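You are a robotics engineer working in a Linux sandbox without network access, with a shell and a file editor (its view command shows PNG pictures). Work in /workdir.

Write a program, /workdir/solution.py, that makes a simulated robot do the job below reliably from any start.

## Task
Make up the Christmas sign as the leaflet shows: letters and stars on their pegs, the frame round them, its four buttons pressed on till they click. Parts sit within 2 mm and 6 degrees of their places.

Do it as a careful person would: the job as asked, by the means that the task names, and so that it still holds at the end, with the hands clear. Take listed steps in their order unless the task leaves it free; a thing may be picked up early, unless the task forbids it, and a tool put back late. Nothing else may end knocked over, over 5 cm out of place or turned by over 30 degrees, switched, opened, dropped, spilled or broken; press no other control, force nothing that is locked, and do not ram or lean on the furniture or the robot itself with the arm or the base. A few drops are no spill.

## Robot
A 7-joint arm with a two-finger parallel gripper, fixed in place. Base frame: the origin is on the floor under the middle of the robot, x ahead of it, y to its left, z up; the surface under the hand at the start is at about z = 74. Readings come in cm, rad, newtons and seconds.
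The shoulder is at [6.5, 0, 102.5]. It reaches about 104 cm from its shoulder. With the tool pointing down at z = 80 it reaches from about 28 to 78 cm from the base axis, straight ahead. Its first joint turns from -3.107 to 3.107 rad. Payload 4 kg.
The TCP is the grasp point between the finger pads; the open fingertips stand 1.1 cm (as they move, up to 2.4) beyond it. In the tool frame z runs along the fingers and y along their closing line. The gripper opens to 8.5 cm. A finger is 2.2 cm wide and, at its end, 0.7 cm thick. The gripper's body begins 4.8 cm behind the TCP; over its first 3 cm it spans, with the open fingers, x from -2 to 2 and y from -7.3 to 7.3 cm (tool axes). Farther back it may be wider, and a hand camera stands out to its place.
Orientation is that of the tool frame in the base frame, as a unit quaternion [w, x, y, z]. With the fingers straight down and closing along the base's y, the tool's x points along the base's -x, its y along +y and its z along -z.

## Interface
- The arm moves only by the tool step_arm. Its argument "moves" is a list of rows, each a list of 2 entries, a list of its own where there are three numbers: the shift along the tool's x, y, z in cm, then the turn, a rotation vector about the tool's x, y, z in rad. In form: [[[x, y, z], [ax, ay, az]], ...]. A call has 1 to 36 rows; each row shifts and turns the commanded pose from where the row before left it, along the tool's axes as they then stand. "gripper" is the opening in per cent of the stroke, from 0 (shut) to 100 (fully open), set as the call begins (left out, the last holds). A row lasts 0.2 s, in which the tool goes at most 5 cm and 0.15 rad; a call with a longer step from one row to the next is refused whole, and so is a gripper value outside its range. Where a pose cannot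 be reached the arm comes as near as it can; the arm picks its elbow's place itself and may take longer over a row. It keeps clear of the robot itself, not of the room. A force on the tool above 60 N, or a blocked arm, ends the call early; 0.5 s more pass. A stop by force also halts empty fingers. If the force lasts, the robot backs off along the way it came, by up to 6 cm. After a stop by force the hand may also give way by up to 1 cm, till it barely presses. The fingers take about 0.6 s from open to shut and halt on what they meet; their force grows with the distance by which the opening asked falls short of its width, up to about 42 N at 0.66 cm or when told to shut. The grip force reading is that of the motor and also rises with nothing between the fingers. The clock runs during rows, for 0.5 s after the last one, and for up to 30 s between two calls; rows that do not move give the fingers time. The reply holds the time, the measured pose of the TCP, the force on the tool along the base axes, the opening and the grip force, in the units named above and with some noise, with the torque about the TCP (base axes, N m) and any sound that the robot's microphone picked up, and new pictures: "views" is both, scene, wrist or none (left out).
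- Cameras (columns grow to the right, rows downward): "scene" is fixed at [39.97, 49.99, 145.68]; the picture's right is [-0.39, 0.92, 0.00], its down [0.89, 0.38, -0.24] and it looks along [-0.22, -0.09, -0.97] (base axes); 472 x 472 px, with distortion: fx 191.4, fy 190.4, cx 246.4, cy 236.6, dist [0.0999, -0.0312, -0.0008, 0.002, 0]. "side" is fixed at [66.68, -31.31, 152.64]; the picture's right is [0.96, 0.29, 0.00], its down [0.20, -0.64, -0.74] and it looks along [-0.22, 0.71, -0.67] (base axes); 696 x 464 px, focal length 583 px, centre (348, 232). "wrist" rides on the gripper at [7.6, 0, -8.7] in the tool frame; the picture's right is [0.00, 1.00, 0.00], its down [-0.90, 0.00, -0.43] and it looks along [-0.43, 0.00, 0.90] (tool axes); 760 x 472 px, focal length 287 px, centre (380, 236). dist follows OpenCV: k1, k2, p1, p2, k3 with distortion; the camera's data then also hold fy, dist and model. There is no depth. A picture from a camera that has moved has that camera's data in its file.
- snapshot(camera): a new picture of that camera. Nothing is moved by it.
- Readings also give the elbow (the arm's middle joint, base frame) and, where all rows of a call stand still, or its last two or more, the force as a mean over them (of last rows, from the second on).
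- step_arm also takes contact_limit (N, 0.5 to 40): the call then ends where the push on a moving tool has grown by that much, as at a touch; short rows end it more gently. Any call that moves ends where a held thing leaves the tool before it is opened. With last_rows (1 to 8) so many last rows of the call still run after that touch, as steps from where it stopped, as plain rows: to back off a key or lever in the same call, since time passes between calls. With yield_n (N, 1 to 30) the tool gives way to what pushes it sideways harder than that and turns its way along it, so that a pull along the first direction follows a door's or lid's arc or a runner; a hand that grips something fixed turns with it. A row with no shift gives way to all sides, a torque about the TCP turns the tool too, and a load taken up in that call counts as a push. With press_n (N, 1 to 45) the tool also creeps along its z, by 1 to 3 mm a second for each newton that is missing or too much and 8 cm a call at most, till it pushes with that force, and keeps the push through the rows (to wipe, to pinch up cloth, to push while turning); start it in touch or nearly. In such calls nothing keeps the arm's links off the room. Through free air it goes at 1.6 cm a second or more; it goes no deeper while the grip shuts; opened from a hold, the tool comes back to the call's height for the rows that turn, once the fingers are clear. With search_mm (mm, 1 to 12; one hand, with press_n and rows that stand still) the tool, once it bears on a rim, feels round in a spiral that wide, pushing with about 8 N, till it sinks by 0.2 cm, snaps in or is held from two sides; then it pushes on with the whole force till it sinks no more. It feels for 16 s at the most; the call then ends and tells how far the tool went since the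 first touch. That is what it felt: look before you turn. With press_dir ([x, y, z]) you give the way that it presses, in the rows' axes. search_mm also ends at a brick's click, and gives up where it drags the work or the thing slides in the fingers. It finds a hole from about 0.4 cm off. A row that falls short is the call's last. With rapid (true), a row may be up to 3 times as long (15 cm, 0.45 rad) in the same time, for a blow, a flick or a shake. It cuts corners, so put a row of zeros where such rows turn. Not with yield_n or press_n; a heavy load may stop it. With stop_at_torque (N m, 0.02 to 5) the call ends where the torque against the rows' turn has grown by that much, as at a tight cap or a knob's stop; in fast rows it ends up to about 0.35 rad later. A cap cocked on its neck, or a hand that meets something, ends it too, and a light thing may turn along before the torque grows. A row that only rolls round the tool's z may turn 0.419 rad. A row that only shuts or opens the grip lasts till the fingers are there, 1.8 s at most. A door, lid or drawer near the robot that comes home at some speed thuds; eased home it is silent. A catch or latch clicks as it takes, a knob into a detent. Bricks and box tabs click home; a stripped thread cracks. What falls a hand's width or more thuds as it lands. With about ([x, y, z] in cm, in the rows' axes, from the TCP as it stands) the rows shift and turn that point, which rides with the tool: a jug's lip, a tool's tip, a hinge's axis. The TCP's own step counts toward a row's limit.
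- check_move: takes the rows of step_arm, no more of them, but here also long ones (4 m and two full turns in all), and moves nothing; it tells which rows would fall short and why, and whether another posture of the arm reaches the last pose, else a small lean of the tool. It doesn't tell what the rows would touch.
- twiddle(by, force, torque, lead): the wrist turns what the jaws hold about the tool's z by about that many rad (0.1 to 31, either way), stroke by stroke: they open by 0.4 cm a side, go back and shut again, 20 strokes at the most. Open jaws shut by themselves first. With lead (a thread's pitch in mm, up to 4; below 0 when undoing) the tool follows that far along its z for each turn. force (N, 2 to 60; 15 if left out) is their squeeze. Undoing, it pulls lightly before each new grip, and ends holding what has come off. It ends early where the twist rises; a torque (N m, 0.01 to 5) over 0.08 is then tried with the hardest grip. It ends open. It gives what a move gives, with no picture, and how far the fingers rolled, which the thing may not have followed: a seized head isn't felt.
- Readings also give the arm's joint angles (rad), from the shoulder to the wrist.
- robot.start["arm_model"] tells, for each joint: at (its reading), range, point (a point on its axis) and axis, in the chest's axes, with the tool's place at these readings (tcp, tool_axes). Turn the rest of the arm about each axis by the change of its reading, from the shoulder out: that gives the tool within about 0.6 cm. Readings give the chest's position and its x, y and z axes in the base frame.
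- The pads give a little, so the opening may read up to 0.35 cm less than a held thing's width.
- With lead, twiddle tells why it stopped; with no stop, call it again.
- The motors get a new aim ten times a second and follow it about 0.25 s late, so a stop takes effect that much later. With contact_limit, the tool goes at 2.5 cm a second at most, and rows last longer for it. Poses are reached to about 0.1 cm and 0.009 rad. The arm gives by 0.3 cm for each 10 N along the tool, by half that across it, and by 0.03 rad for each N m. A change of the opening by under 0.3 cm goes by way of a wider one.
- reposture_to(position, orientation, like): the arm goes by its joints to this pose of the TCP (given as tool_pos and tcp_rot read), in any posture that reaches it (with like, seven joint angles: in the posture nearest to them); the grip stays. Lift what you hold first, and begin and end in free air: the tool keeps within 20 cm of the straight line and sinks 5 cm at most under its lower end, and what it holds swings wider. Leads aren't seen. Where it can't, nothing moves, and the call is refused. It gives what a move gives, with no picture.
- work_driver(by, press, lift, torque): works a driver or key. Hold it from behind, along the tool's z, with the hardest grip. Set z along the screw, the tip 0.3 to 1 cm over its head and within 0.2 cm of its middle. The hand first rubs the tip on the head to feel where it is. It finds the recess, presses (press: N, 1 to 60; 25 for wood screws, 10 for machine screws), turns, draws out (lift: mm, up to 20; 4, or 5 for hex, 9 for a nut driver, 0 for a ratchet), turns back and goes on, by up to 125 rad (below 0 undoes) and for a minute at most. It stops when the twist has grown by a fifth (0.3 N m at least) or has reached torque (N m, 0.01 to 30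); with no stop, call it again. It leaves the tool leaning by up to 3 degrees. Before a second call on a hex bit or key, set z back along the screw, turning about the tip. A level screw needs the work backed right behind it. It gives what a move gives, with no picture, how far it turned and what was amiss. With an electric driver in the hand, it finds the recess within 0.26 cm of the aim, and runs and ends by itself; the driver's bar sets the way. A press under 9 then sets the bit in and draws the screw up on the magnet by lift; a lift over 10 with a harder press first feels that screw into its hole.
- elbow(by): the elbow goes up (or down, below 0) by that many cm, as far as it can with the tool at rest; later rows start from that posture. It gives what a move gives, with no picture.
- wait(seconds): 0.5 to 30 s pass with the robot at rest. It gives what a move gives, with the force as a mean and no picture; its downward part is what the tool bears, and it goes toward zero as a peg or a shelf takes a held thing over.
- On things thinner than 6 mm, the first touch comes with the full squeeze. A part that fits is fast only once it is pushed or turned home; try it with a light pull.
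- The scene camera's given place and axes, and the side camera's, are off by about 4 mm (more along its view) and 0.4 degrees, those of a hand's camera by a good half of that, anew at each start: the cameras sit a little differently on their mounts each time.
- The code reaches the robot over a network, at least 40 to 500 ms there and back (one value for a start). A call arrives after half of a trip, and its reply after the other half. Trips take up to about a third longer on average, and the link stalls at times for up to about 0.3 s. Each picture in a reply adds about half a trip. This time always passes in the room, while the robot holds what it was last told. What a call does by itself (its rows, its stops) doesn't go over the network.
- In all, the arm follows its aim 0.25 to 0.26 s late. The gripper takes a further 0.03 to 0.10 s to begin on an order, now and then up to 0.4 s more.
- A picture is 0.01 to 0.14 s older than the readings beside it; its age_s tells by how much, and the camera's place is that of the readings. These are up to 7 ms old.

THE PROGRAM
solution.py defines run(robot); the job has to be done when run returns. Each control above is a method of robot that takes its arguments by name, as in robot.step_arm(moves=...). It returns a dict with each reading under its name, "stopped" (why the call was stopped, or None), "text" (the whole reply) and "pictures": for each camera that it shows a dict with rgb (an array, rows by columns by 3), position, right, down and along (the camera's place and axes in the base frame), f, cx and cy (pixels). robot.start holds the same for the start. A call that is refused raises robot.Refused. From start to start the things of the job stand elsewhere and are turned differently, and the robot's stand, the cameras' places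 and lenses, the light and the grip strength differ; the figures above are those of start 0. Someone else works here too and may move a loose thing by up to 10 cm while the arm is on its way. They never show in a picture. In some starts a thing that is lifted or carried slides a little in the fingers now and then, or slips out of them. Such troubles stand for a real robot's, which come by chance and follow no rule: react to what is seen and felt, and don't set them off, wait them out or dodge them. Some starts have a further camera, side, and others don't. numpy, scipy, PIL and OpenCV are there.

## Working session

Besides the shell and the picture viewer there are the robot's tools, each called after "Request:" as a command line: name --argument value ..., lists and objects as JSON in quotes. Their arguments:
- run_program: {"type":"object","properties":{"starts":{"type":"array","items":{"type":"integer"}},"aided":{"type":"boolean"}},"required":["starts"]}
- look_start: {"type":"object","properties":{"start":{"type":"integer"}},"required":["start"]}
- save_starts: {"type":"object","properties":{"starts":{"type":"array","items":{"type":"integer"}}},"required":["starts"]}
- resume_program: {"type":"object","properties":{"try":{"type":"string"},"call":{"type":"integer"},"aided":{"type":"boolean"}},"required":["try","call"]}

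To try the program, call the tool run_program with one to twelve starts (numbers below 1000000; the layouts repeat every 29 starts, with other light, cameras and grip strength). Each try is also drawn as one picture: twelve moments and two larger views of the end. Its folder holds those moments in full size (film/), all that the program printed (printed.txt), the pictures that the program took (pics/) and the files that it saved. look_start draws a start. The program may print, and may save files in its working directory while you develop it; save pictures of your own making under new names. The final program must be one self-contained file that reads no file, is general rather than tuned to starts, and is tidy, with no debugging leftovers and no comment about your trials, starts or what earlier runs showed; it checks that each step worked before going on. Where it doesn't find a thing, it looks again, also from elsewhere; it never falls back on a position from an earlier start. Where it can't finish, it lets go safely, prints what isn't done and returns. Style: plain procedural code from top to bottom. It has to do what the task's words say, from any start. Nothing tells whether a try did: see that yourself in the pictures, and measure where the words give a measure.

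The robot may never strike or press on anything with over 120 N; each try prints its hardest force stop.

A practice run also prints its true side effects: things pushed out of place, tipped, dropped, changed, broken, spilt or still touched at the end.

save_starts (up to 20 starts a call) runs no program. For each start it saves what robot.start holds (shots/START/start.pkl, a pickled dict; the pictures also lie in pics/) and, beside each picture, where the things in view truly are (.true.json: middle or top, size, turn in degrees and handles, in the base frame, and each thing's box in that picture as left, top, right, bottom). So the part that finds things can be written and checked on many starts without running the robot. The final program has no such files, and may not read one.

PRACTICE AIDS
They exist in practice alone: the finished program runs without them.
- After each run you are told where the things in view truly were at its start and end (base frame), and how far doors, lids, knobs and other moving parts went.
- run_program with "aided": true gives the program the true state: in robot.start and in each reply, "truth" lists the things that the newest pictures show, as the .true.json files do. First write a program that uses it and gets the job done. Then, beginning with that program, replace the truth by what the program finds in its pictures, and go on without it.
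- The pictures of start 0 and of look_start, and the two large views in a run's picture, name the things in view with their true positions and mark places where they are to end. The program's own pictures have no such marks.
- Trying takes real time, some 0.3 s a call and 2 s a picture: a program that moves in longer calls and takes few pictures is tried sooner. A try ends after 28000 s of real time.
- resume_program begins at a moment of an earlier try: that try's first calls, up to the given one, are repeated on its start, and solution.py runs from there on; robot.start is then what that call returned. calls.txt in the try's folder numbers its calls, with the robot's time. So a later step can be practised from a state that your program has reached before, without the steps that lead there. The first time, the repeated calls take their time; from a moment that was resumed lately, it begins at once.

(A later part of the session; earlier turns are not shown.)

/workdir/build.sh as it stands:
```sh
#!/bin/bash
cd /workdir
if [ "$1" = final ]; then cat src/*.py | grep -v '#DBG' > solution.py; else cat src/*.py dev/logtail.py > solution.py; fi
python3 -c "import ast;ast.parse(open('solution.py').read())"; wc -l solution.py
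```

Request:
run_program --starts '[45,46,47,48,50,51,52,53,54,55,56,57]'

```text
start 45: the program ran to its end; ended at 627 s after 245 calls; force stops 0; side effects: none; picture: runs/023_start45/film.png
truly, at the start (base frame, cm): gingham peg board middle [51.1, 40.4, 75.9], turned -46.0 degrees; thick red h middle [64.3, 13.6, 74.6], turned -159.0 degrees; thick red o middle [28.4, 62.2, 74.6], turned -149.0 degrees; thick green h middle [16.3, 47.9, 74.6], turned -65.0 degrees; thick green o middle [55.9, 10.4, 74.6], turned 111.0 degrees; thick white h middle [27.7, 51.6, 74.6], turned 148.0 degrees; thick white o middle [73.0, 19.4, 74.6], turned -156.0 degrees; thick star middle [36.2, 67.2, 74.6], turned -92.0 degrees; thick star middle [77.5, 32.4, 74.6], turned -127.0 degrees; long frame strip middle [38.8, 27.7, 74.6], turned -46.0 degrees; short frame strip middle [37.0, 52.7, 74.6], turned 50.0 degrees; long frame strip middle [43.6, 28.5, 74.6], turned -44.0 degrees; short frame strip middle [67.5, 30.2, 74.6], turned 43.0 degrees; corner button middle [22.0, 55.4, 74.7], turned -28.0 degrees; corner button middle [65.3, 20.7, 74.7], turned 135.0 degrees; corner button middle [61.4, 48.6, 74.7], turned -95.0 degrees
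truly, at the end (base frame, cm): gingham peg board middle [51.2, 40.4, 75.9], turned -47.0 degrees; thick red h middle [48.0, 49.1, 76.4], turned 133.0 degrees; thick red o middle [51.4, 45.4, 76.4], turned -47.0 degrees; thick green h middle [56.2, 40.4, 76.4], turned -46.0 degrees; thick green o middle [59.6, 36.7, 76.4], turned -47.0 degrees; thick white h middle [46.9, 39.8, 76.4], turned -47.0 degrees; thick white o middle [50.3, 36.1, 76.4], turned 133.0 degrees; thick star middle [42.8, 44.2, 76.4], turned -118.0 degrees; thick star middle [54.7, 31.8, 76.4], turned -47.0 degrees; long frame strip middle [44.9, 34.5, 76.4], turned -47.0 degrees; short frame strip middle [42.3, 50.0, 76.4], turned 43.0 degrees; long frame strip middle [57.5, 46.4, 76.4], turned -47.0 degrees; short frame strip middle [60.2, 31.0, 76.4], turned 43.0 degrees; corner button middle [36.0, 44.1, 77.8], turned -42.0 degrees; corner button middle [66.4, 36.8, 77.8], turned -83.0 degrees; corner button middle [48.5, 55.9, 77.8], turned 160.0 degrees
The sign is made up.
real 896 cpu 60

start 46: the program ran to its end; ended at 691 s after 280 calls; force stops 0; side effects: none; picture: runs/023_start46/film.png
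truly, at the start (base frame, cm): gingham peg board middle [48.9, 35.0, 75.9], turned -43.0 degrees; thick red h middle [57.4, 13.6, 74.6], turned 12.0 degrees; thick red o middle [19.7, 38.7, 74.6], turned -141.0 degrees; thick green h middle [24.0, 57.7, 74.6], turned 116.0 degrees; thick green o middle [52.5, 2.9, 74.6], turned -57.0 degrees; thick white h middle [18.1, 50.8, 74.6], turned -59.0 degrees; thick white o middle [65.4, 17.6, 74.6], turned -143.0 degrees; thick star middle [27.1, 42.0, 74.6], turned -107.0 degrees; thick star middle [71.1, 22.6, 74.6], turned 138.0 degrees; long frame strip middle [38.1, 21.8, 74.6], turned -43.0 degrees; short frame strip middle [30.5, 60.1, 74.6], turned 139.0 degrees; long frame strip middle [38.7, 26.7, 74.6], turned -45.0 degrees; short frame strip middle [65.9, 26.6, 74.6], turned 50.0 degrees; corner button middle [12.3, 47.0, 74.7], turned 90.0 degrees; corner button middle [50.9, 15.3, 74.7], turned -35.0 degrees; corner button middle [52.5, 53.1, 74.7], turned 47.0 degrees
truly, at the end (base frame, cm): gingham peg board middle [48.8, 35.1, 75.9], turned -43.0 degrees; thick red h middle [45.1, 43.5, 76.4], turned -43.0 degrees; thick red o middle [48.7, 40.1, 76.4], turned 137.0 degrees; thick green h middle [53.8, 35.4, 76.4], turned -43.0 degrees; thick green o middle [57.5, 32.0, 76.4], turned 137.0 degrees; thick white h middle [44.5, 34.2, 76.4], turned 137.0 degrees; thick white o middle [48.2, 30.8, 76.4], turned 137.0 degrees; thick star middle [40.2, 38.3, 76.4], turned -115.0 degrees; thick star middle [53.0, 26.5, 76.4], turned -116.0 degrees; long frame strip middle [43.0, 28.8, 76.4], turned -43.0 degrees; short frame strip middle [39.2, 44.0, 76.4], turned 47.0 degrees; long frame strip middle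 [54.7, 41.5, 76.4], turned 137.0 degrees; short frame strip middle [58.4, 26.2, 76.4], turned 47.0 degrees; corner button middle [33.4, 37.7, 77.8], turned 36.0 degrees; corner button middle [64.3, 32.5, 77.8], turned 91.0 degrees; corner button middle [45.1, 50.3, 77.8], turned -101.0 degrees
The sign is made up.
real 911 cpu 73

start 47: the program ran to its end; ended at 623 s after 235 calls; force stops 0; side effects: none; picture: runs/023_start47/film.png
truly, at the start (base frame, cm): gingham peg board middle [40.8, 42.9, 75.9], turned -48.0 degrees; thick red h middle [59.5, 19.0, 74.6], turned 33.0 degrees; thick red o middle [12.4, 57.6, 74.6], turned -83.0 degrees; thick green h middle [23.1, 61.4, 74.6], turned -39.0 degrees; thick green o middle [49.0, 12.6, 74.6], turned -38.0 degrees; thick white h middle [6.1, 52.8, 74.6], turned -19.0 degrees; thick white o middle [60.9, 29.7, 74.6], turned -127.0 degrees; thick star middle [17.1, 71.5, 74.6], turned 64.0 degrees; thick star middle [71.6, 35.1, 74.6], turned 152.0 degrees; long frame strip middle [28.3, 28.7, 74.6], turned -43.0 degrees; short frame strip middle [23.9, 53.3, 74.6], turned 47.0 degrees; long frame strip middle [31.7, 33.8, 74.6], turned -45.0 degrees; short frame strip middle [55.3, 47.3, 74.6], turned -45.0 degrees; corner button middle [24.5, 68.9, 74.7], turned -19.0 degrees; corner button middle [57.8, 34.7, 74.7], turned -140.0 degrees; corner button middle [17.5, 54.6, 74.7], turned -30.0 degrees
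truly, at the end (base frame, cm): gingham peg board middle [40.9, 42.9, 75.9], turned -47.0 degrees; thick red h middle [37.7, 51.5, 76.4], turned 133.0 degrees; thick red o middle [41.1, 47.9, 76.4], turned -47.0 degrees; thick green h middle [45.9, 42.8, 76.4], turned -47.0 degrees; thick green o middle [49.3, 39.1, 76.4], turned 133.0 degrees; thick white h middle [36.6, 42.2, 76.4], turned -47.0 degrees; thick white o middle [40.0, 38.6, 76.4], turned -47.0 degrees; thick star middle [32.3, 47.0, 76.4], turned 25.0 degrees; thick star middle [44.4, 34.0, 76.4], turned -119.0 degrees; long frame strip middle [34.6, 37.0, 76.4], turned 133.0 degrees; short frame strip middle [32.0, 52.5, 76.4], turned 43.0 degrees; long frame strip middle [47.2, 48.8, 76.4], turned 133.0 degrees; short frame strip middle [49.8, 33.3, 76.4], turned 43.0 degrees; corner button middle [38.3, 58.3, 77.8], turned -170.0 degrees; corner button middle [56.1, 39.2, 77.8], turned 46.0 degrees; corner button middle [25.7, 46.6, 77.8], turned -88.0 degrees
The sign is made up.
real 858 cpu 68

start 48: the program ran to its end; ended at 599 s after 233 calls; force stops 0; side effects: none; picture: runs/023_start48/film.png
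truly, at the start (base frame, cm): gingham peg board middle [34.3, 43.5, 75.9], turned -45.0 degrees; thick red h middle [45.9, 22.6, 74.6], turned -36.0 degrees; thick red o middle [4.6, 55.3, 74.6], turned 131.0 degrees; thick green h middle [29.5, 77.9, 74.6], turned 79.0 degrees; thick green o middle [36.8, 12.5, 74.6], turned 21.0 degrees; thick white h middle [14.7, 57.9, 74.6], turned -95.0 degrees; thick white o middle [52.7, 27.4, 74.6], turned 120.0 degrees; thick star middle [16.7, 71.0, 74.6], turned 69.0 degrees; thick star middle [60.2, 33.9, 74.6], turned -130.0 degrees; long frame strip middle [22.2, 29.4, 74.6], turned -46.0 degrees; short frame strip middle [22.1, 57.1, 74.6], turned 45.0 degrees; long frame strip middle [31.0, 27.6, 74.6], turned -41.0 degrees; short frame strip middle [46.6, 30.9, 74.6], turned 45.0 degrees; corner button middle [10.6, 49.7, 74.7], turned -154.0 degrees; corner button middle [19.3, 40.7, 74.7], turned -7.0 degrees; corner button middle [24.4, 65.4, 74.7], turned 57.0 degrees
truly, at the end (base frame, cm): gingham peg board middle [34.1, 43.5, 75.9], turned -45.0 degrees; thick red h middle [30.6, 52.1, 76.4], turned 135.0 degrees; thick red o middle [34.2, 48.5, 76.4], turned 135.0 degrees; thick green h middle [39.1, 43.6, 76.4], turned 135.0 degrees; thick green o middle [42.6, 40.1, 76.4], turned 135.0 degrees; thick white h middle [29.8, 42.8, 76.4], turned -45.0 degrees; thick white o middle [33.3, 39.2, 76.4], turned 135.0 degrees; thick star middle [25.3, 47.4, 76.4], turned 27.0 degrees; thick star middle [37.9, 34.8, 76.4], turned -117.0 degrees; long frame strip middle [28.0, 37.4, 76.4], turned -45.0 degrees; short frame strip middle [24.9, 52.8, 76.4], turned 45.0 degrees; long frame strip middle [40.2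, 49.6, 76.4], turned 135.0 degrees; short frame strip middle [43.3, 34.3, 76.4], turned 45.0 degrees; corner button middle [37.3, 28.2, 77.8], turned -164.0 degrees; corner button middle [18.7, 46.7, 77.8], turned -37.0 degrees; corner button middle [30.9, 58.9, 77.8], turned -87.0 degrees
The sign is made up.
real 817 cpu 58

start 50: the program ran to its end; ended at 683 s after 258 calls; force stops 0; side effects: none; picture: runs/023_start50/film.png
truly, at the start (base frame, cm): gingham peg board middle [50.4, 45.6, 75.9], turned -51.0 degrees; thick red h middle [61.7, 22.4, 74.6], turned -35.0 degrees; thick red o middle [28.8, 71.0, 74.6], turned 134.0 degrees; thick green h middle [32.4, 61.4, 74.6], turned 134.0 degrees; thick green o middle [52.0, 14.3, 74.6], turned 129.0 degrees; thick white h middle [18.2, 48.4, 74.6], turned -157.0 degrees; thick white o middle [66.9, 27.3, 74.6], turned -38.0 degrees; thick star middle [36.0, 74.6, 74.6], turned -38.0 degrees; thick star middle [72.6, 32.8, 74.6], turned 147.0 degrees; long frame strip middle [36.9, 29.4, 74.6], turned -45.0 degrees; short frame strip middle [39.8, 61.4, 74.6], turned 46.0 degrees; long frame strip middle [37.4, 36.2, 74.6], turned -49.0 degrees; short frame strip middle [62.0, 31.3, 74.6], turned 45.0 degrees; corner button middle [36.0, 65.9, 74.7], turned -77.0 degrees; corner button middle [51.3, 22.9, 74.7], turned -95.0 degrees; corner button middle [25.2, 64.9, 74.7], turned 46.0 degrees
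truly, at the end (base frame, cm): gingham peg board middle [50.4, 45.7, 75.9], turned -51.0 degrees; thick red h middle [47.8, 54.5, 76.4], turned 129.0 degrees; thick red o middle [51.0, 50.7, 76.4], turned 129.0 degrees; thick green h middle [55.4, 45.3, 76.4], turned 129.0 degrees; thick green o middle [58.5, 41.3, 76.4], turned -51.0 degrees; thick white h middle [46.0, 45.3, 76.4], turned -51.0 degrees; thick white o middle [49.2, 41.5, 76.4], turned 129.0 degrees; thick star middle [42.3, 50.0, 76.4], turned -123.0 degrees; thick star middle [53.0, 36.5, 76.4], turned 165.0 degrees; long frame strip middle [43.7, 40.3, 76.4], turned 129.0 degrees; short frame strip middle [42.1, 55.8, 76.4], turned 39.0 degrees; long frame strip middle [57.1, 51.1, 76.4], turned 129.0 degrees; short frame strip middle [58.6, 35.5, 76.4], turned 39.0 degrees; corner button middle [48.8, 61.3, 77.8], turned -117.0 degrees; corner button middle [65.3, 40.9, 77.8], turned 19.0 degrees; corner button middle [35.5, 50.4, 77.8], turned -18.0 degrees
The sign is made up.
real 892 cpu 59

start 51: the program ran to its end; ended at 706 s after 286 calls; force stops 0; side effects: none; picture: runs/023_start51/film.png
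truly, at the start (base frame, cm): gingham peg board middle [48.4, 36.3, 75.9], turned 141.0 degrees; thick red h middle [64.6, 14.9, 74.6], turned -140.0 degrees; thick red o middle [15.8, 41.9, 74.6], turned 49.0 degrees; thick green h middle [34.0, 63.0, 74.6], turned -149.0 degrees; thick green o middle [55.9, 1.8, 74.6], turned -136.0 degrees; thick white h middle [29.1, 50.1, 74.6], turned -57.0 degrees; thick white o middle [69.5, 23.4, 74.6], turned -141.0 degrees; thick star middle [41.4, 68.3, 74.6], turned 176.0 degrees; thick star middle [79.1, 29.2, 74.6], turned -152.0 degrees; long frame strip middle [33.8, 22.5, 74.6], turned -47.0 degrees; short frame strip middle [36.9, 50.7, 74.6], turned 45.0 degrees; long frame strip middle [35.8, 27.3, 74.6], turned -45.0 degrees; short frame strip middle [61.7, 24.0, 74.6], turned 45.0 degrees; corner button middle [24.2, 40.4, 74.7], turned 119.0 degrees; corner button middle [51.4, 11.0, 74.7], turned -30.0 degrees; corner button middle [24.4, 61.0, 74.7], turned -80.0 degrees
truly, at the end (base frame, cm): gingham peg board middle [48.3, 36.6, 75.9], turned 141.0 degrees; thick red h middle [52.6, 28.4, 76.4], turned 141.0 degrees; thick red o middle [48.8, 31.6, 76.4], turned -39.0 degrees; thick green h middle [43.4, 36.0, 76.4], turned 141.0 degrees; thick green o middle [39.5, 39.2, 76.4], turned 141.0 degrees; thick white h middle [52.5, 37.7, 76.4], turned 141.0 degrees; thick white o middle [48.7, 40.9, 76.4], turned 141.0 degrees; thick star middle [57.2, 33.7, 76.4], turned 141.0 degrees; thick star middle [44.0, 44.6, 76.4], turned -148.0 degrees; long frame strip middle [53.8, 43.2, 76.4], turned 141.0 degrees; short frame strip middle [38.2, 44.8, 76.4], turned 51.0 degrees; long frame strip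 middle [42.9, 29.9, 76.4], turned -39.0 degrees; short frame strip middle [58.5, 28.3, 76.4], turned 51.0 degrees; corner button middle [32.7, 38.2, 77.8], turned 71.0 degrees; corner button middle [63.9, 34.9, 77.8], turned 119.0 degrees; corner button middle [43.6, 51.5, 77.8], turned 43.0 degrees
The sign is made up.
real 914 cpu 72

start 52: the program ran to its end; ended at 552 s after 239 calls; force stops 0; side effects: none; picture: runs/023_start52/film.png
truly, at the start (base frame, cm): gingham peg board middle [46.6, 40.4, 75.9], turned -43.0 degrees; thick red h middle [61.9, 19.2, 74.6], turned -110.0 degrees; thick red o middle [6.6, 49.7, 74.6], turned 36.0 degrees; thick green h middle [28.8, 59.3, 74.6], turned 21.0 degrees; thick green o middle [55.0, 10.4, 74.6], turned 34.0 degrees; thick white h middle [19.8, 55.3, 74.6], turned -96.0 degrees; thick white o middle [66.7, 25.7, 74.6], turned 168.0 degrees; thick star middle [37.0, 61.3, 74.6], turned -129.0 degrees; thick star middle [76.0, 36.2, 74.6], turned 94.0 degrees; long frame strip middle [33.0, 26.7, 74.6], turned -43.0 degrees; short frame strip middle [20.5, 45.1, 74.6], turned 37.0 degrees; long frame strip middle [38.6, 29.0, 74.6], turned -43.0 degrees; short frame strip middle [60.9, 30.1, 74.6], turned 48.0 degrees; corner button middle [28.5, 67.8, 74.7], turned 116.0 degrees; corner button middle [45.2, 12.4, 74.7], turned 62.0 degrees; corner button middle [49.1, 55.9, 74.7], turned 172.0 degrees
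truly, at the end (base frame, cm): gingham peg board middle [46.6, 40.4, 75.9], turned -42.0 degrees; thick red h middle [42.6, 48.7, 76.4], turned -42.0 degrees; thick red o middle [46.3, 45.4, 76.4], turned 138.0 degrees; thick green h middle [51.6, 40.8, 76.4], turned -42.0 degrees; thick green o middle [55.3, 37.5, 76.4], turned 139.0 degrees; thick white h middle [42.3, 39.4, 76.4], turned -41.0 degrees; thick white o middle [46.0, 36.1, 76.4], turned 138.0 degrees; thick star middle [37.6, 43.2, 76.4], turned 175.0 degrees; thick star middle [50.5, 31.9, 76.4], turned 102.0 degrees; long frame strip middle [52.3, 46.9, 76.4], turned 138.0 degrees; short frame strip middle [36.8, 49.1, 76.4], turned 48.0 degrees; long frame strip middle [40.8, 33.9, 76.4], turned 138.0 degrees; short frame strip middle [56.3, 31.7, 76.4], turned 48.0 degrees; corner button middle [31.1, 42.7, 77.8], turned 62.0 degrees; corner button middle [62.1, 38.2, 77.8], turned -151.0 degrees; corner button middle [42.5, 55.5, 77.8], turned 49.0 degrees
The sign is made up.
real 769 cpu 60

start 53: the program ran to its end; ended at 608 s after 253 calls; force stops 0; side effects: none; picture: runs/023_start53/film.png
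truly, at the start (base frame, cm): gingham peg board middle [48.9, 32.9, 75.9], turned -92.0 degrees; thick red h middle [46.6, 3.6, 74.6], turned 44.0 degrees; thick red o middle [51.5, 62.3, 74.6], turned 133.0 degrees; thick green h middle [40.1, 58.1, 74.6], turned -114.0 degrees; thick green o middle [36.7, 1.9, 74.6], turned -142.0 degrees; thick white h middle [58.8, 67.8, 74.6], turned 172.0 degrees; thick white o middle [74.1, 3.5, 74.6], turned -48.0 degrees; thick star middle [70.5, 62.8, 74.6], turned 10.0 degrees; thick star middle [56.0, 1.2, 74.6], turned -120.0 degrees; long frame strip middle [31.7, 35.6, 74.6], turned -91.0 degrees; short frame strip middle [50.5, 50.4, 74.6], turned -4.0 degrees; long frame strip middle [36.3, 31.5, 74.6], turned -90.0 degrees; short frame strip middle [50.8, 14.2, 74.6], turned 5.0 degrees; corner button middle [28.0, 27.3, 74.7], turned 16.0 degrees; corner button middle [56.4, 7.6, 74.7], turned -72.0 degrees; corner button middle [40.9, 64.0, 74.7], turned -58.0 degrees
truly, at the end (base frame, cm): gingham peg board middle [48.8, 32.9, 75.9], turned -92.0 degrees; thick red h middle [52.8, 41.3, 76.4], turned 88.0 degrees; thick red o middle [52.6, 36.3, 76.4], turned 88.0 degrees; thick green h middle [52.2, 29.3, 76.4], turned -92.0 degrees; thick green o middle [52.0, 24.3, 76.4], turned -92.0 degrees; thick white h middle [45.3, 35.6, 76.4], turned 88.0 degrees; thick white o middle [45.1, 30.6, 76.4], turned 88.0 degrees; thick star middle [45.1, 24.4, 76.4], turned -92.0 degrees; thick star middle [45.8, 41.8, 76.4], turned -92.0 degrees; long frame strip middle [40.2, 33.3, 76.4], turned -92.0 degrees; short frame strip middle [49.4, 46.0, 76.4], turned -2.0 degrees; long frame strip middle [57.4,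 32.6, 76.4], turned -92.0 degrees; short frame strip middle [48.3, 19.9, 76.4], turned -2.0 degrees; corner button middle [40.7, 46.4, 77.8], turned -70.0 degrees; corner button middle [56.9, 19.5, 77.8], turned 18.0 degrees; corner button middle [57.9, 45.7, 77.8], turned 156.0 degrees
The sign is made up.
real 841 cpu 64

start 54: the program ran to its end; ended at 610 s after 243 calls; force stops 0; side effects: none; picture: runs/023_start54/film.png
truly, at the start (base frame, cm): gingham peg board middle [47.0, 33.9, 75.9], turned -46.0 degrees; thick red h middle [59.6, 10.0, 74.6], turned -99.0 degrees; thick red o middle [10.5, 43.2, 74.6], turned -30.0 degrees; thick green h middle [31.3, 52.9, 74.6], turned 130.0 degrees; thick green o middle [49.7, 6.9, 74.6], turned -26.0 degrees; thick white h middle [25.7, 59.7, 74.6], turned -8.0 degrees; thick white o middle [63.1, 18.0, 74.6], turned -128.0 degrees; thick star middle [40.3, 64.4, 74.6], turned 17.0 degrees; thick star middle [71.7, 17.0, 74.6], turned -35.0 degrees; long frame strip middle [30.0, 19.8, 74.6], turned -46.0 degrees; short frame strip middle [34.2, 46.4, 74.6], turned 39.0 degrees; long frame strip middle [37.0, 22.4, 74.6], turned -36.0 degrees; short frame strip middle [58.5, 20.7, 74.6], turned 45.0 degrees; corner button middle [19.7, 46.5, 74.7], turned 92.0 degrees; corner button middle [42.5, 8.9, 74.7], turned 43.0 degrees; corner button middle [14.3, 38.4, 74.7], turned -21.0 degrees
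truly, at the end (base frame, cm): gingham peg board middle [46.9, 33.9, 75.9], turned -47.0 degrees; thick red h middle [43.7, 42.6, 76.4], turned -46.0 degrees; thick red o middle [47.1, 38.9, 76.4], turned 134.0 degrees; thick green h middle [51.9, 33.8, 76.4], turned -47.0 degrees; thick green o middle [55.4, 30.3, 76.4], turned 134.0 degrees; thick white h middle [42.6, 33.3, 76.4], turned -47.0 degrees; thick white o middle [46.0, 29.7, 76.4], turned 134.0 degrees; thick star middle [38.5, 38.0, 76.4], turned -46.0 degrees; thick star middle [50.2, 25.4, 76.4], turned 25.0 degrees; long frame strip middle [40.7, 28.0, 76.4], turned -47.0 degrees; short frame strip middle [37.9, 43.4, 76.4], turned 44.0 degrees; long frame strip middle [53.2, 39.9, 76.4], turned -46.0 degrees; short frame strip middle [55.9, 24.4, 76.4], turned 43.0 degrees; corner button middle [44.1, 49.4, 77.8], turned -54.0 degrees; corner button middle [62.2, 30.3, 77.8], turned 174.0 degrees; corner button middle [31.7, 37.5, 77.8], turned -82.0 degrees
The sign is made up.
real 837 cpu 64

start 55: the program ran to its end; ended at 615 s after 276 calls; force stops 0; side effects: none; picture: runs/023_start55/film.png
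truly, at the start (base frame, cm): gingham peg board middle [46.6, 43.4, 75.9], turned 136.0 degrees; thick red h middle [57.8, 17.7, 74.6], turned -19.0 degrees; thick red o middle [16.2, 43.0, 74.6], turned -157.0 degrees; thick green h middle [33.8, 66.6, 74.6], turned -144.0 degrees; thick green o middle [54.7, 7.1, 74.6], turned -154.0 degrees; thick white h middle [23.3, 68.6, 74.6], turned 167.0 degrees; thick white o middle [67.4, 29.8, 74.6], turned 163.0 degrees; thick star middle [28.9, 59.9, 74.6], turned -177.0 degrees; thick star middle [77.5, 37.3, 74.6], turned 45.0 degrees; long frame strip middle [34.9, 23.8, 74.6], turned -45.0 degrees; short frame strip middle [34.1, 55.8, 74.6], turned 47.0 degrees; long frame strip middle [35.5, 29.3, 74.6], turned -43.0 degrees; short frame strip middle [56.5, 28.0, 74.6], turned 46.0 degrees; corner button middle [24.2, 44.3, 74.7], turned 125.0 degrees; corner button middle [72.0, 24.3, 74.7], turned -44.0 degrees; corner button middle [34.5, 36.8, 74.7], turned -2.0 degrees
truly, at the end (base frame, cm): gingham peg board middle [46.8, 43.8, 75.9], turned 137.0 degrees; thick red h middle [50.5, 35.3, 76.4], turned -43.0 degrees; thick red o middle [46.8, 38.7, 76.4], turned 137.0 degrees; thick green h middle [41.7, 43.5, 76.4], turned -43.0 degrees; thick green o middle [38.1, 46.9, 76.4], turned 137.0 degrees; thick white h middle [51.0, 44.7, 76.4], turned 137.0 degrees; thick white o middle [47.3, 48.1, 76.4], turned -43.0 degrees; thick star middle [55.4, 40.3, 76.4], turned 138.0 degrees; thick star middle [42.6, 52.4, 76.4], turned 65.0 degrees; long frame strip middle [52.6, 50.1, 76.4], turned 137.0 degrees; short frame strip middle [37.1, 52.6, 76.4], turned 47.0 degrees; long frame strip middle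 [40.9, 37.4, 76.4], turned 137.0 degrees; short frame strip middle [56.4, 34.9, 76.4], turned 47.0 degrees; corner button middle [31.3, 46.3, 77.8], turned 80.0 degrees; corner button middle [62.2, 41.2, 77.8], turned 90.0 degrees; corner button middle [43.0, 59.0, 77.8], turned -120.0 degrees
The sign is made up.
real 864 cpu 57

start 56: the program ran to its end; ended at 681 s after 270 calls; force stops 0; side effects: none; picture: runs/023_start56/film.png
truly, at the start (base frame, cm): gingham peg board middle [46.4, 50.7, 75.9], turned -44.0 degrees; thick red h middle [58.7, 25.5, 74.6], turned -39.0 degrees; thick red o middle [12.6, 58.1, 74.6], turned -62.0 degrees; thick green h middle [26.9, 66.7, 74.6], turned -23.0 degrees; thick green o middle [45.3, 22.0, 74.6], turned -55.0 degrees; thick white h middle [22.1, 52.0, 74.6], turned -41.0 degrees; thick white o middle [65.9, 29.7, 74.6], turned -174.0 degrees; thick star middle [37.8, 77.3, 74.6], turned -31.0 degrees; thick star middle [77.5, 37.9, 74.6], turned 7.0 degrees; long frame strip middle [31.7, 35.4, 74.6], turned -47.0 degrees; short frame strip middle [33.9, 63.6, 74.6], turned -135.0 degrees; long frame strip middle [34.9, 38.9, 74.6], turned -42.0 degrees; short frame strip middle [56.2, 34.2, 74.6], turned 52.0 degrees; corner button middle [34.6, 70.4, 74.7], turned 108.0 degrees; corner button middle [31.6, 28.8, 74.7], turned -134.0 degrees; corner button middle [17.6, 62.6, 74.7], turned 52.0 degrees
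truly, at the end (base frame, cm): gingham peg board middle [46.2, 50.7, 75.9], turned -44.0 degrees; thick red h middle [42.5, 59.2, 76.4], turned 137.0 degrees; thick red o middle [46.1, 55.7, 76.4], turned -43.0 degrees; thick green h middle [51.2, 50.9, 76.4], turned -43.0 degrees; thick green o middle [54.8, 47.5, 76.4], turned 137.0 degrees; thick white h middle [41.9, 49.8, 76.4], turned -44.0 degrees; thick white o middle [45.5, 46.4, 76.4], turned -44.0 degrees; thick star middle [37.6, 54.0, 76.4], turned -116.0 degrees; thick star middle [49.9, 42.3, 76.4], turned 28.0 degrees; long frame strip middle [40.2, 44.5, 76.4], turned 136.0 degrees; short frame strip middle [36.7, 59.8, 76.4], turned -134.0 degrees; long frame strip middle [52.1, 57.0, 76.4], turned -44.0 degrees; short frame strip middle [55.6, 41.7, 76.4], turned 46.0 degrees; corner button middle [42.6, 66.0, 77.8], turned 123.0 degrees; corner button middle [49.8, 35.5, 77.8], turned -119.0 degrees; corner button middle [30.8, 53.5, 77.8], turned -2.0 degrees
The sign is made up.
real 896 cpu 69

start 57: the program ran to its end; ended at 602 s after 261 calls; force stops 0; side effects: none; picture: runs/023_start57/film.png
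truly, at the start (base frame, cm): gingham peg board middle [45.0, 38.1, 75.9], turned -44.0 degrees; thick red h middle [57.2, 17.9, 74.6], turned -39.0 degrees; thick red o middle [24.6, 54.3, 74.6], turned -163.0 degrees; thick green h middle [31.3, 60.9, 74.6], turned -48.0 degrees; thick green o middle [51.6, 13.2, 74.6], turned -26.0 degrees; thick white h middle [15.2, 45.8, 74.6], turned 135.0 degrees; thick white o middle [67.0, 23.2, 74.6], turned 165.0 degrees; thick star middle [34.7, 71.1, 74.6], turned 110.0 degrees; thick star middle [72.7, 31.2, 74.6], turned 147.0 degrees; long frame strip middle [31.8, 26.9, 74.6], turned -45.0 degrees; short frame strip middle [35.6, 54.2, 74.6], turned -127.0 degrees; long frame strip middle [35.2, 30.3, 74.6], turned -45.0 degrees; short frame strip middle [58.2, 26.9, 74.6], turned 47.0 degrees; corner button middle [23.5, 30.2, 74.7], turned 132.0 degrees; corner button middle [35.6, 17.9, 74.7], turned -179.0 degrees; corner button middle [30.1, 66.9, 74.7], turned -27.0 degrees
truly, at the end (base frame, cm): gingham peg board middle [44.9, 38.0, 75.9], turned -45.0 degrees; thick red h middle [41.4, 46.5, 76.4], turned -45.0 degrees; thick red o middle [45.0, 43.0, 76.4], turned -45.0 degrees; thick green h middle [49.9, 38.1, 76.4], turned 135.0 degrees; thick green o middle [53.5, 34.6, 76.4], turned 135.0 degrees; thick white h middle [40.6, 37.2, 76.4], turned 135.0 degrees; thick white o middle [44.2, 33.6, 76.4], turned 135.0 degrees; thick star middle [36.1, 41.7, 76.4], turned 27.0 degrees; thick star middle [48.8, 29.2, 76.4], turned -117.0 degrees; long frame strip middle [38.9, 31.9, 76.4], turned 135.0 degrees; short frame strip middle [35.6, 47.2, 76.4], turned -135.0 degrees; long frame strip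 middle [51.0, 44.1, 76.4], turned -45.0 degrees; short frame strip middle [54.3, 28.8, 76.4], turned 45.0 degrees; corner button middle [29.6, 41.1, 77.8], turned 106.0 degrees; corner button middle [48.2, 22.7, 77.8], turned -138.0 degrees; corner button middle [41.6, 53.3, 77.8], turned -158.0 degrees
The sign is made up.
real 818 cpu 61
```

```bash
cd /workdir && rm -rf dev/src_023 && cp -r src dev/src_023 && dev/log.sh $(ls runs | grep ^023) | cut -c1-128 | grep -v "^red button t.*cost 0\.\|The sign is"
```

```text
== 023_start45
brown short strip t 454.8 cost 0.2 0.0 grip [0.  0.  2.7] [ 0. -0.  0.] [ 1.   0.9  0.1  1
   ledge [0.02 0.14 0.21] [-1.2  1.2  3.1] 3.29
   far end at last 2.85 [ 0.4 -2.5  2.5] 0.01 2.1
== 023_start46
white H t 210.8 cost 0.6 0.0 grip [-1.4  0.   2.4] [ 0. -0.  0.] [ 0.3  1.  -0.6  1.2  0.5
   in hand 73 0.25 [ 0.39 -0.   -0.01] [ 0.     0.001 -0.002] | free 0.74 [-0.21 -0.02 -0.63] [ 0.011  0.459 -0.009]
   tips stand out
   put down 73 0.8 [55.1 14.1 76.4] [-0.39  0.46 -0.01]
   stop 75 stopped in row 11: the force on the tool changed by as much as was asked; the commanded po False [-0.4 -0.1  1. ]
   found 80 False [57.44 13.12 74.01] 0.0 1.0
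yellow star t 340.4 cost 0.2 0.0 grip [-0.3  0.1  2.5] [-1.88 -0.    0.  ] [ 0.8  0.7 -0. 
   stop 126 stopped in row 19: the held thing left the tool; the commanded pose is now the measured on False [-0.5  0.1 -0.4]
yellow star: the part slipped out of the fingers
   found 129 False [65.2  24.73 75.14] 0.01 0.9
brown short strip t 458.1 cost 0.6 0.0 grip [0.  0.  2.7] [ 0. -0.  0.] [ 0.8  0.7  0.4  1
   stop 179 stopped in row 13: the held thing left the tool; the commanded pose is now the measured on False [ 0.2 -0.7  0.2]
brown short strip: the part slipped out of the fingers
   found 183 False [32.18 58.05 74.01] 0.0 0.99
== 023_start47
   pregrasp 216 0.0 [0. 0.]
red button: the part isn't where it was
   found 220 False [54.63 24.77 73.97] 0.0 1.0
== 023_start48
brown long strip t 308.3 cost 1.7 0.0 grip [-5.7  0.   2.9] [ 3.14 -0.3   0.  ] [ 0.7  0.7
   far end at last 1.62 [-1.5 -1.5  2.4] -0.01 -2.1
brown short strip t 393.7 cost 0.5 0.0 grip [0.  0.  2.7] [ 0. -0.  0.] [ 1.   0.7 -0.3  1
   far end at last 2.02 [-2.   0.3  1.4] 0.0 1.6
== 023_start50
green H t 152.1 cost 0.7 0.0 grip [1.4 0.  2.4] [ 0. -0.  0.] [ 0.6  1.1 -0.4  0.8  0.2  1
   stop 45 stopped in row 7: the held thing left the tool; the commanded pose is now the measured one False [ 2.  -0.9 -0.1]
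green H: the part slipped out of the fingers
   found 48 False [28.46 61.54 73.98] 0.0 0.99
== 023_start51
red H t 92.9 cost 0.7 0.0 grip [1.4 0.  2.4] [ 0. -0.  0.] [ 0.6  0.7  0.5  0.9 -0.4  1.3 
   pregrasp 23 0.14 [0.211 0.051]
red H: the part isn't where it was
   found 26 False [65.17 19.27 74.01] 0.0 0.99
yellow star t 305.5 cost 5.7 4.6 grip [0.1 0.  2.7] [0.31 0.48 0.  ] [ 0.9  0.8  0.3  1.4  0.2  0.7 -1.3]
brown long strip t 332.2 cost 1.7 0.0 grip [-5.3 -0.   2.8] [3.14 0.24 0.  ] [ 0.4  0.8 -0
   verify 140 0.86 [-0.04  0.03 -0.39] [-0.033  0.02  -0.003]
   stop 237 stopped in row 15: the held thing left the tool; the commanded pose is now the measured on False [ 0.  -0.5 -0.1]
red button: the part slipped out of the fingers
   found 241 1.5 [27.49 59.06 74.01] 0.0 0.98
red button t 576.7 cost 2.7 0.0 grip [0.5 0.2 2.9] [ 0.39 -0.3   0.  ] [ 0.4  0.9 -0.8  1.
   put down 247 0.6 [26.6 50.2 77. ] [ 0.61  0.8  -0.54]
   found 255 1.6 [28.48 50.07 74.01] 0.0 0.79
red button t 620.4 cost 2.8 0.0 grip [0.6 0.  2.9] [ 0.  -0.3  0. ] [ 0.1  0.9 -1.1  1.8  
   pregrasp 257 0.6 [0.094 0.031]
   put down 261 0.8 [26.6 50.  76.5] [0.06 0.9  0.  ]
   found 268 False [27.36 49.97 74.01] 0.0 1.0
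== 023_start52
== 023_start53
white O t 223.4 cost 0.2 0.0 grip [0.  0.  2.4] [ 3.14 -0.    0.  ] [ 1.5  0.7  0.7  1.9 -
   in hand 89 0.35 [-0.29  0.08 -0.01] [ 0.    -0.001 -0.02 ] | free 0.65 [0.11 0.01 0.44] [-0.001 -0.016 -0.002]
   tips stand out
   put down 89 1.2 [40.1 58.2 76.2] [ 1.16  0.02 -0.  ]
   found 96 False [40.09 58.2  74.04] 0.0 1.0
yellow star t 299.8 cost 0.2 0.0 grip [0.  0.3 2.5] [-0. -0.  0.] [ 0.5  0.7 -0.3  1.6  0.
   in hand 114 0.85 [-0.33 -0.01  0.01] [0.001 0.001 0.094] | free 0.83 [-0.36 -0.01 -0.02] [0.007 0.013 0.091]
brown short strip t 456.7 cost 0.2 0.0 grip [0.  0.  2.7] [ 0. -0.  0.] [ 0.9  1.   0.3  1
   ledge [0.06 0.05 0.11] [-2.2  2.2  4.6] 4.22
   ledge [ 0.22 -0.03 -0.2 ] [1.8 2.7 4. ] 1.47
== 023_start54
white O t 255.2 cost 1.1 0.3 grip [-0.4  0.   2.6] [0.   0.24 0.  ] [ 0.9  0.7  0.3  1.7 -
   in hand 89 0.53 [-0.01 -0.02 -0.03] [-0.    -0.002 -0.003] | free 0.53 [-0.06 -0.01 -0.12] [ 0.     0.013 -0.001]
brown long strip t 367.2 cost 2.9 1.2 grip [-6.4  0.   2.9] [ 3.14 -0.3   0.  ] [ 0.6  1. 
   verify 148 0.58 [-0.06 -0.11  0.2 ] [0.013 0.016 0.   ]
== 023_start55
white O t 233.4 cost 0.4 0.0 grip [0.  0.  2.4] [ 3.14 -0.    0.  ] [ 1.   1.   0.5  1.1 -
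   poke 99 [-0.04  0.25  0.32] [-0.5 -0.5  4.1] [-0.02  0.01  0.  ]
white O: the part missed its pegs
yellow star t 270.5 cost 0.1 0.0 grip [ 0.2 -0.3  2.5] [ 0.63 -0.    0.  ] [ 0.8  1.  -0.2
   in hand 116 0.72 [ 0.21  0.16 -0.01] [-0.    -0.001  0.074] | free 0.84 [ 0.16  0.13 -0.09] [ 0.01  -0.007  0.071]
yellow star t 302.3 cost 5.3 4.2 grip [0.1 0.  2.7] [0.31 0.48 0.  ] [ 0.8  1.   0.2  1.  -0.2  1.2 -0.1]
brown short strip t 449.2 cost 0.2 0.0 grip [0.  0.  2.7] [ 0. -0.  0.] [ 0.6  0.9  0.1  1
   ledge [-0.06  0.11  0.24] [-0.8 -3.2  3.2] 1.0
   far end at last 3.35 [-0.8 -1.   7.4] 0.25 -0.1
   wiggle 211
   far end at last 1.73 [-2.3  0.7  1.9] -0.02 2.2
   in hand 221 0.55 [ 0.01  0.   -0.  ] [ 0.    -0.    -0.003] | free 0.5 [-0.04 -0.01 -0.08] [ 0.    -0.    -0.003]
== 023_start56
green O t 184.8 cost 0.8 0.0 grip [ 0.2 -0.   2.5] [3.14 0.12 0.  ] [ 0.7  1.2 -0.5  0.7  
   stop 63 stopped in row 12: the held thing left the tool; the commanded pose is now the measured on False [ 0.1 -0.6  0.1]
green O: the part slipped out of the fingers
   found 66 False [46.32 23.82 74.04] 0.0 0.95
red button t 513.7 cost 1.4 0.0 grip [-0.1 -0.2  2.9] [1.18 0.12 0.  ] [ 0.7  1.  -0.1  1.
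   stop 210 stopped in row 4: the held thing left the tool; the commanded pose is now the measured one False [ 0.3 -0.1 -0.3]
red button: the part slipped out of the fingers
   found 213 False [29.06 72.58 74.04] 0.0 1.0
red button t 542.5 cost 1.4 0.0 grip [-0.  -0.2  2.9] [1.57 0.12 0.  ] [ 0.6  1.1 -0.8  1.
   no board 220
   no board 223
== 023_start57
green H t 146.5 cost 0.7 0.0 grip [1.4 0.  2.4] [ 0. -0.  0.] [ 0.7  0.9 -0.3  1.3  0.3  1
   poke 55 [0.12 0.09 0.3 ] [-1.3 -1.   4.5] [-0.01  0.04  0.03]
green H: the part missed its pegs
green O t 184.1 cost 1.0 0.6 grip [0.  0.  2.4] [ 3.14 -0.    0.  ] [ 0.9  0.9  0.4  1.3 -
   pregrasp 64 0.0 [0. 0.]
green O: the part isn't where it was
   found 68 False [46.16 16.78 74.01] 0.0 0.98
brown short strip t 440.1 cost 0.2 0.0 grip [0.  0.  2.7] [ 0. -0.  0.] [ 1.   0.8  0.   1
   ledge [-0.    0.06  0.14] [-3.4 -0.8  4.6] 3.87
   ledge [0.18 0.22 0.06] [-1.1  1.7  4.6] 4.11
   ledge [ 0.06 -0.16 -0.06] [0.1 2.2 1.9] 0.01
```

```bash
cd /workdir && ./build.sh final && grep -n -i "DEV\b\|DBG\|truth\|open(\|pickle\|start [0-9]\|trial\|earlier" solution.py; awk 'length>120' solution.py | wc -l; grep -n "print(" solution.py; grep -n "#" solution.py | grep -v -- "# ----" | cut -c1-170; python3 -m pyflakes solution.py 2>&1 | head; python3 - <<'E'
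import ast,re
s=open('/workdir/solution.py').read(); t=ast.parse(s)
names=[n.name for n in t.body if isinstance(n,ast.FunctionDef)]+[x.id for n in t.body if isinstance(n,ast.Assign) for tg in n.targets for x in ast.walk(tg) if isinstance(x,ast.Name)]
print('unused top-level:',[n for n in names if len(re.findall(r'\b'+n+r'\b',s))<2])
for f in t.body:
    if isinstance(f,ast.FunctionDef):
        st={x.id for x in ast.walk(f) if isinstance(x,ast.Name) and isinstance(x.ctx,ast.Store)}|{a.arg for a in f.args.args}
        ld={x.id for x in ast.walk(f) if isinstance(x,ast.Name) and isinstance(x.ctx,ast.Load)}
        u=st-ld-{'_'}
        if u: print(f.name,u)
E
```

```text
1857 solution.py
0
1785:            print(f"{place.colour} {place.kind}: {trouble}")
1800:        print(trouble)
1840:        print(trouble)
1854:        print(trouble)
1857:    print("Not done: " + ", ".join(undone) if undone else "The sign is made up.")
18:TABLE = 74.0                    # the table's height, refined when the camera is calibrated
21:REACH = 73.1                    # farthest that the wrist is sent from the shoulder
22:FREE_SECTOR = (-2.4, 1.0)       # directions in which the raised arm is well clear of the robot's mast
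25:CLEAR_HEIGHT = 5.5              # things are carried this high over the table
28:CHECK = 1.25                    # side of a gingham square
29:THICK = 1.2                     # of letters, stars and strips
172:GRID = 0.04                     # cell of the distance tables
254:    # A button's glossy top may mirror the light, so its colour is judged all over its body.
282:LUMP = make_shape(oval(1.0, 1.0, count=24), height=1.1, turns=0)    # stands for a button that lies askew
591:# How far a fit may shift a part along its x, y, z and turn it about them.
870:STEEP = 0.57                    # cosine of the most that the tool leans when it lays a part down
871:HOVER = 0.9                     # a part is measured this high over its pegs
888:        # An upright pad lies between two points; a tilted one would ride up on them, so it takes one point.
892:    # A strip is held so that the camera has one of its holes in sight.
1299:# The camera's height, and the hand's spin and tilt.
1562:    ratings = [fit[1] - 0.07 * np.linalg.norm((fit[0] - guess)[:2, 3]) for fit in fits]    # sideways slides are rare
1609:# Where a hole is tried beside the measured place after each miss.
1630:            return None     # the fingertips would meet the board before the part does
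python3.13: No module named pyflakes
unused top-level: ['run']
```

```bash
cd /workdir && sed -i 's/ for fit in fits\]    # sideways slides are rare/ for fit in fits]/' src/70_work.py && ./build.sh final && grep -n "ratings = \[fit" solution.py && cp solution.py dev/solution_024.py && md5sum solution.py
```

```text
1857 solution.py
1562:    ratings = [fit[1] - 0.07 * np.linalg.norm((fit[0] - guess)[:2, 3]) for fit in fits]
f9089361bcad19fc28ccc36dd58caf62  solution.py
```

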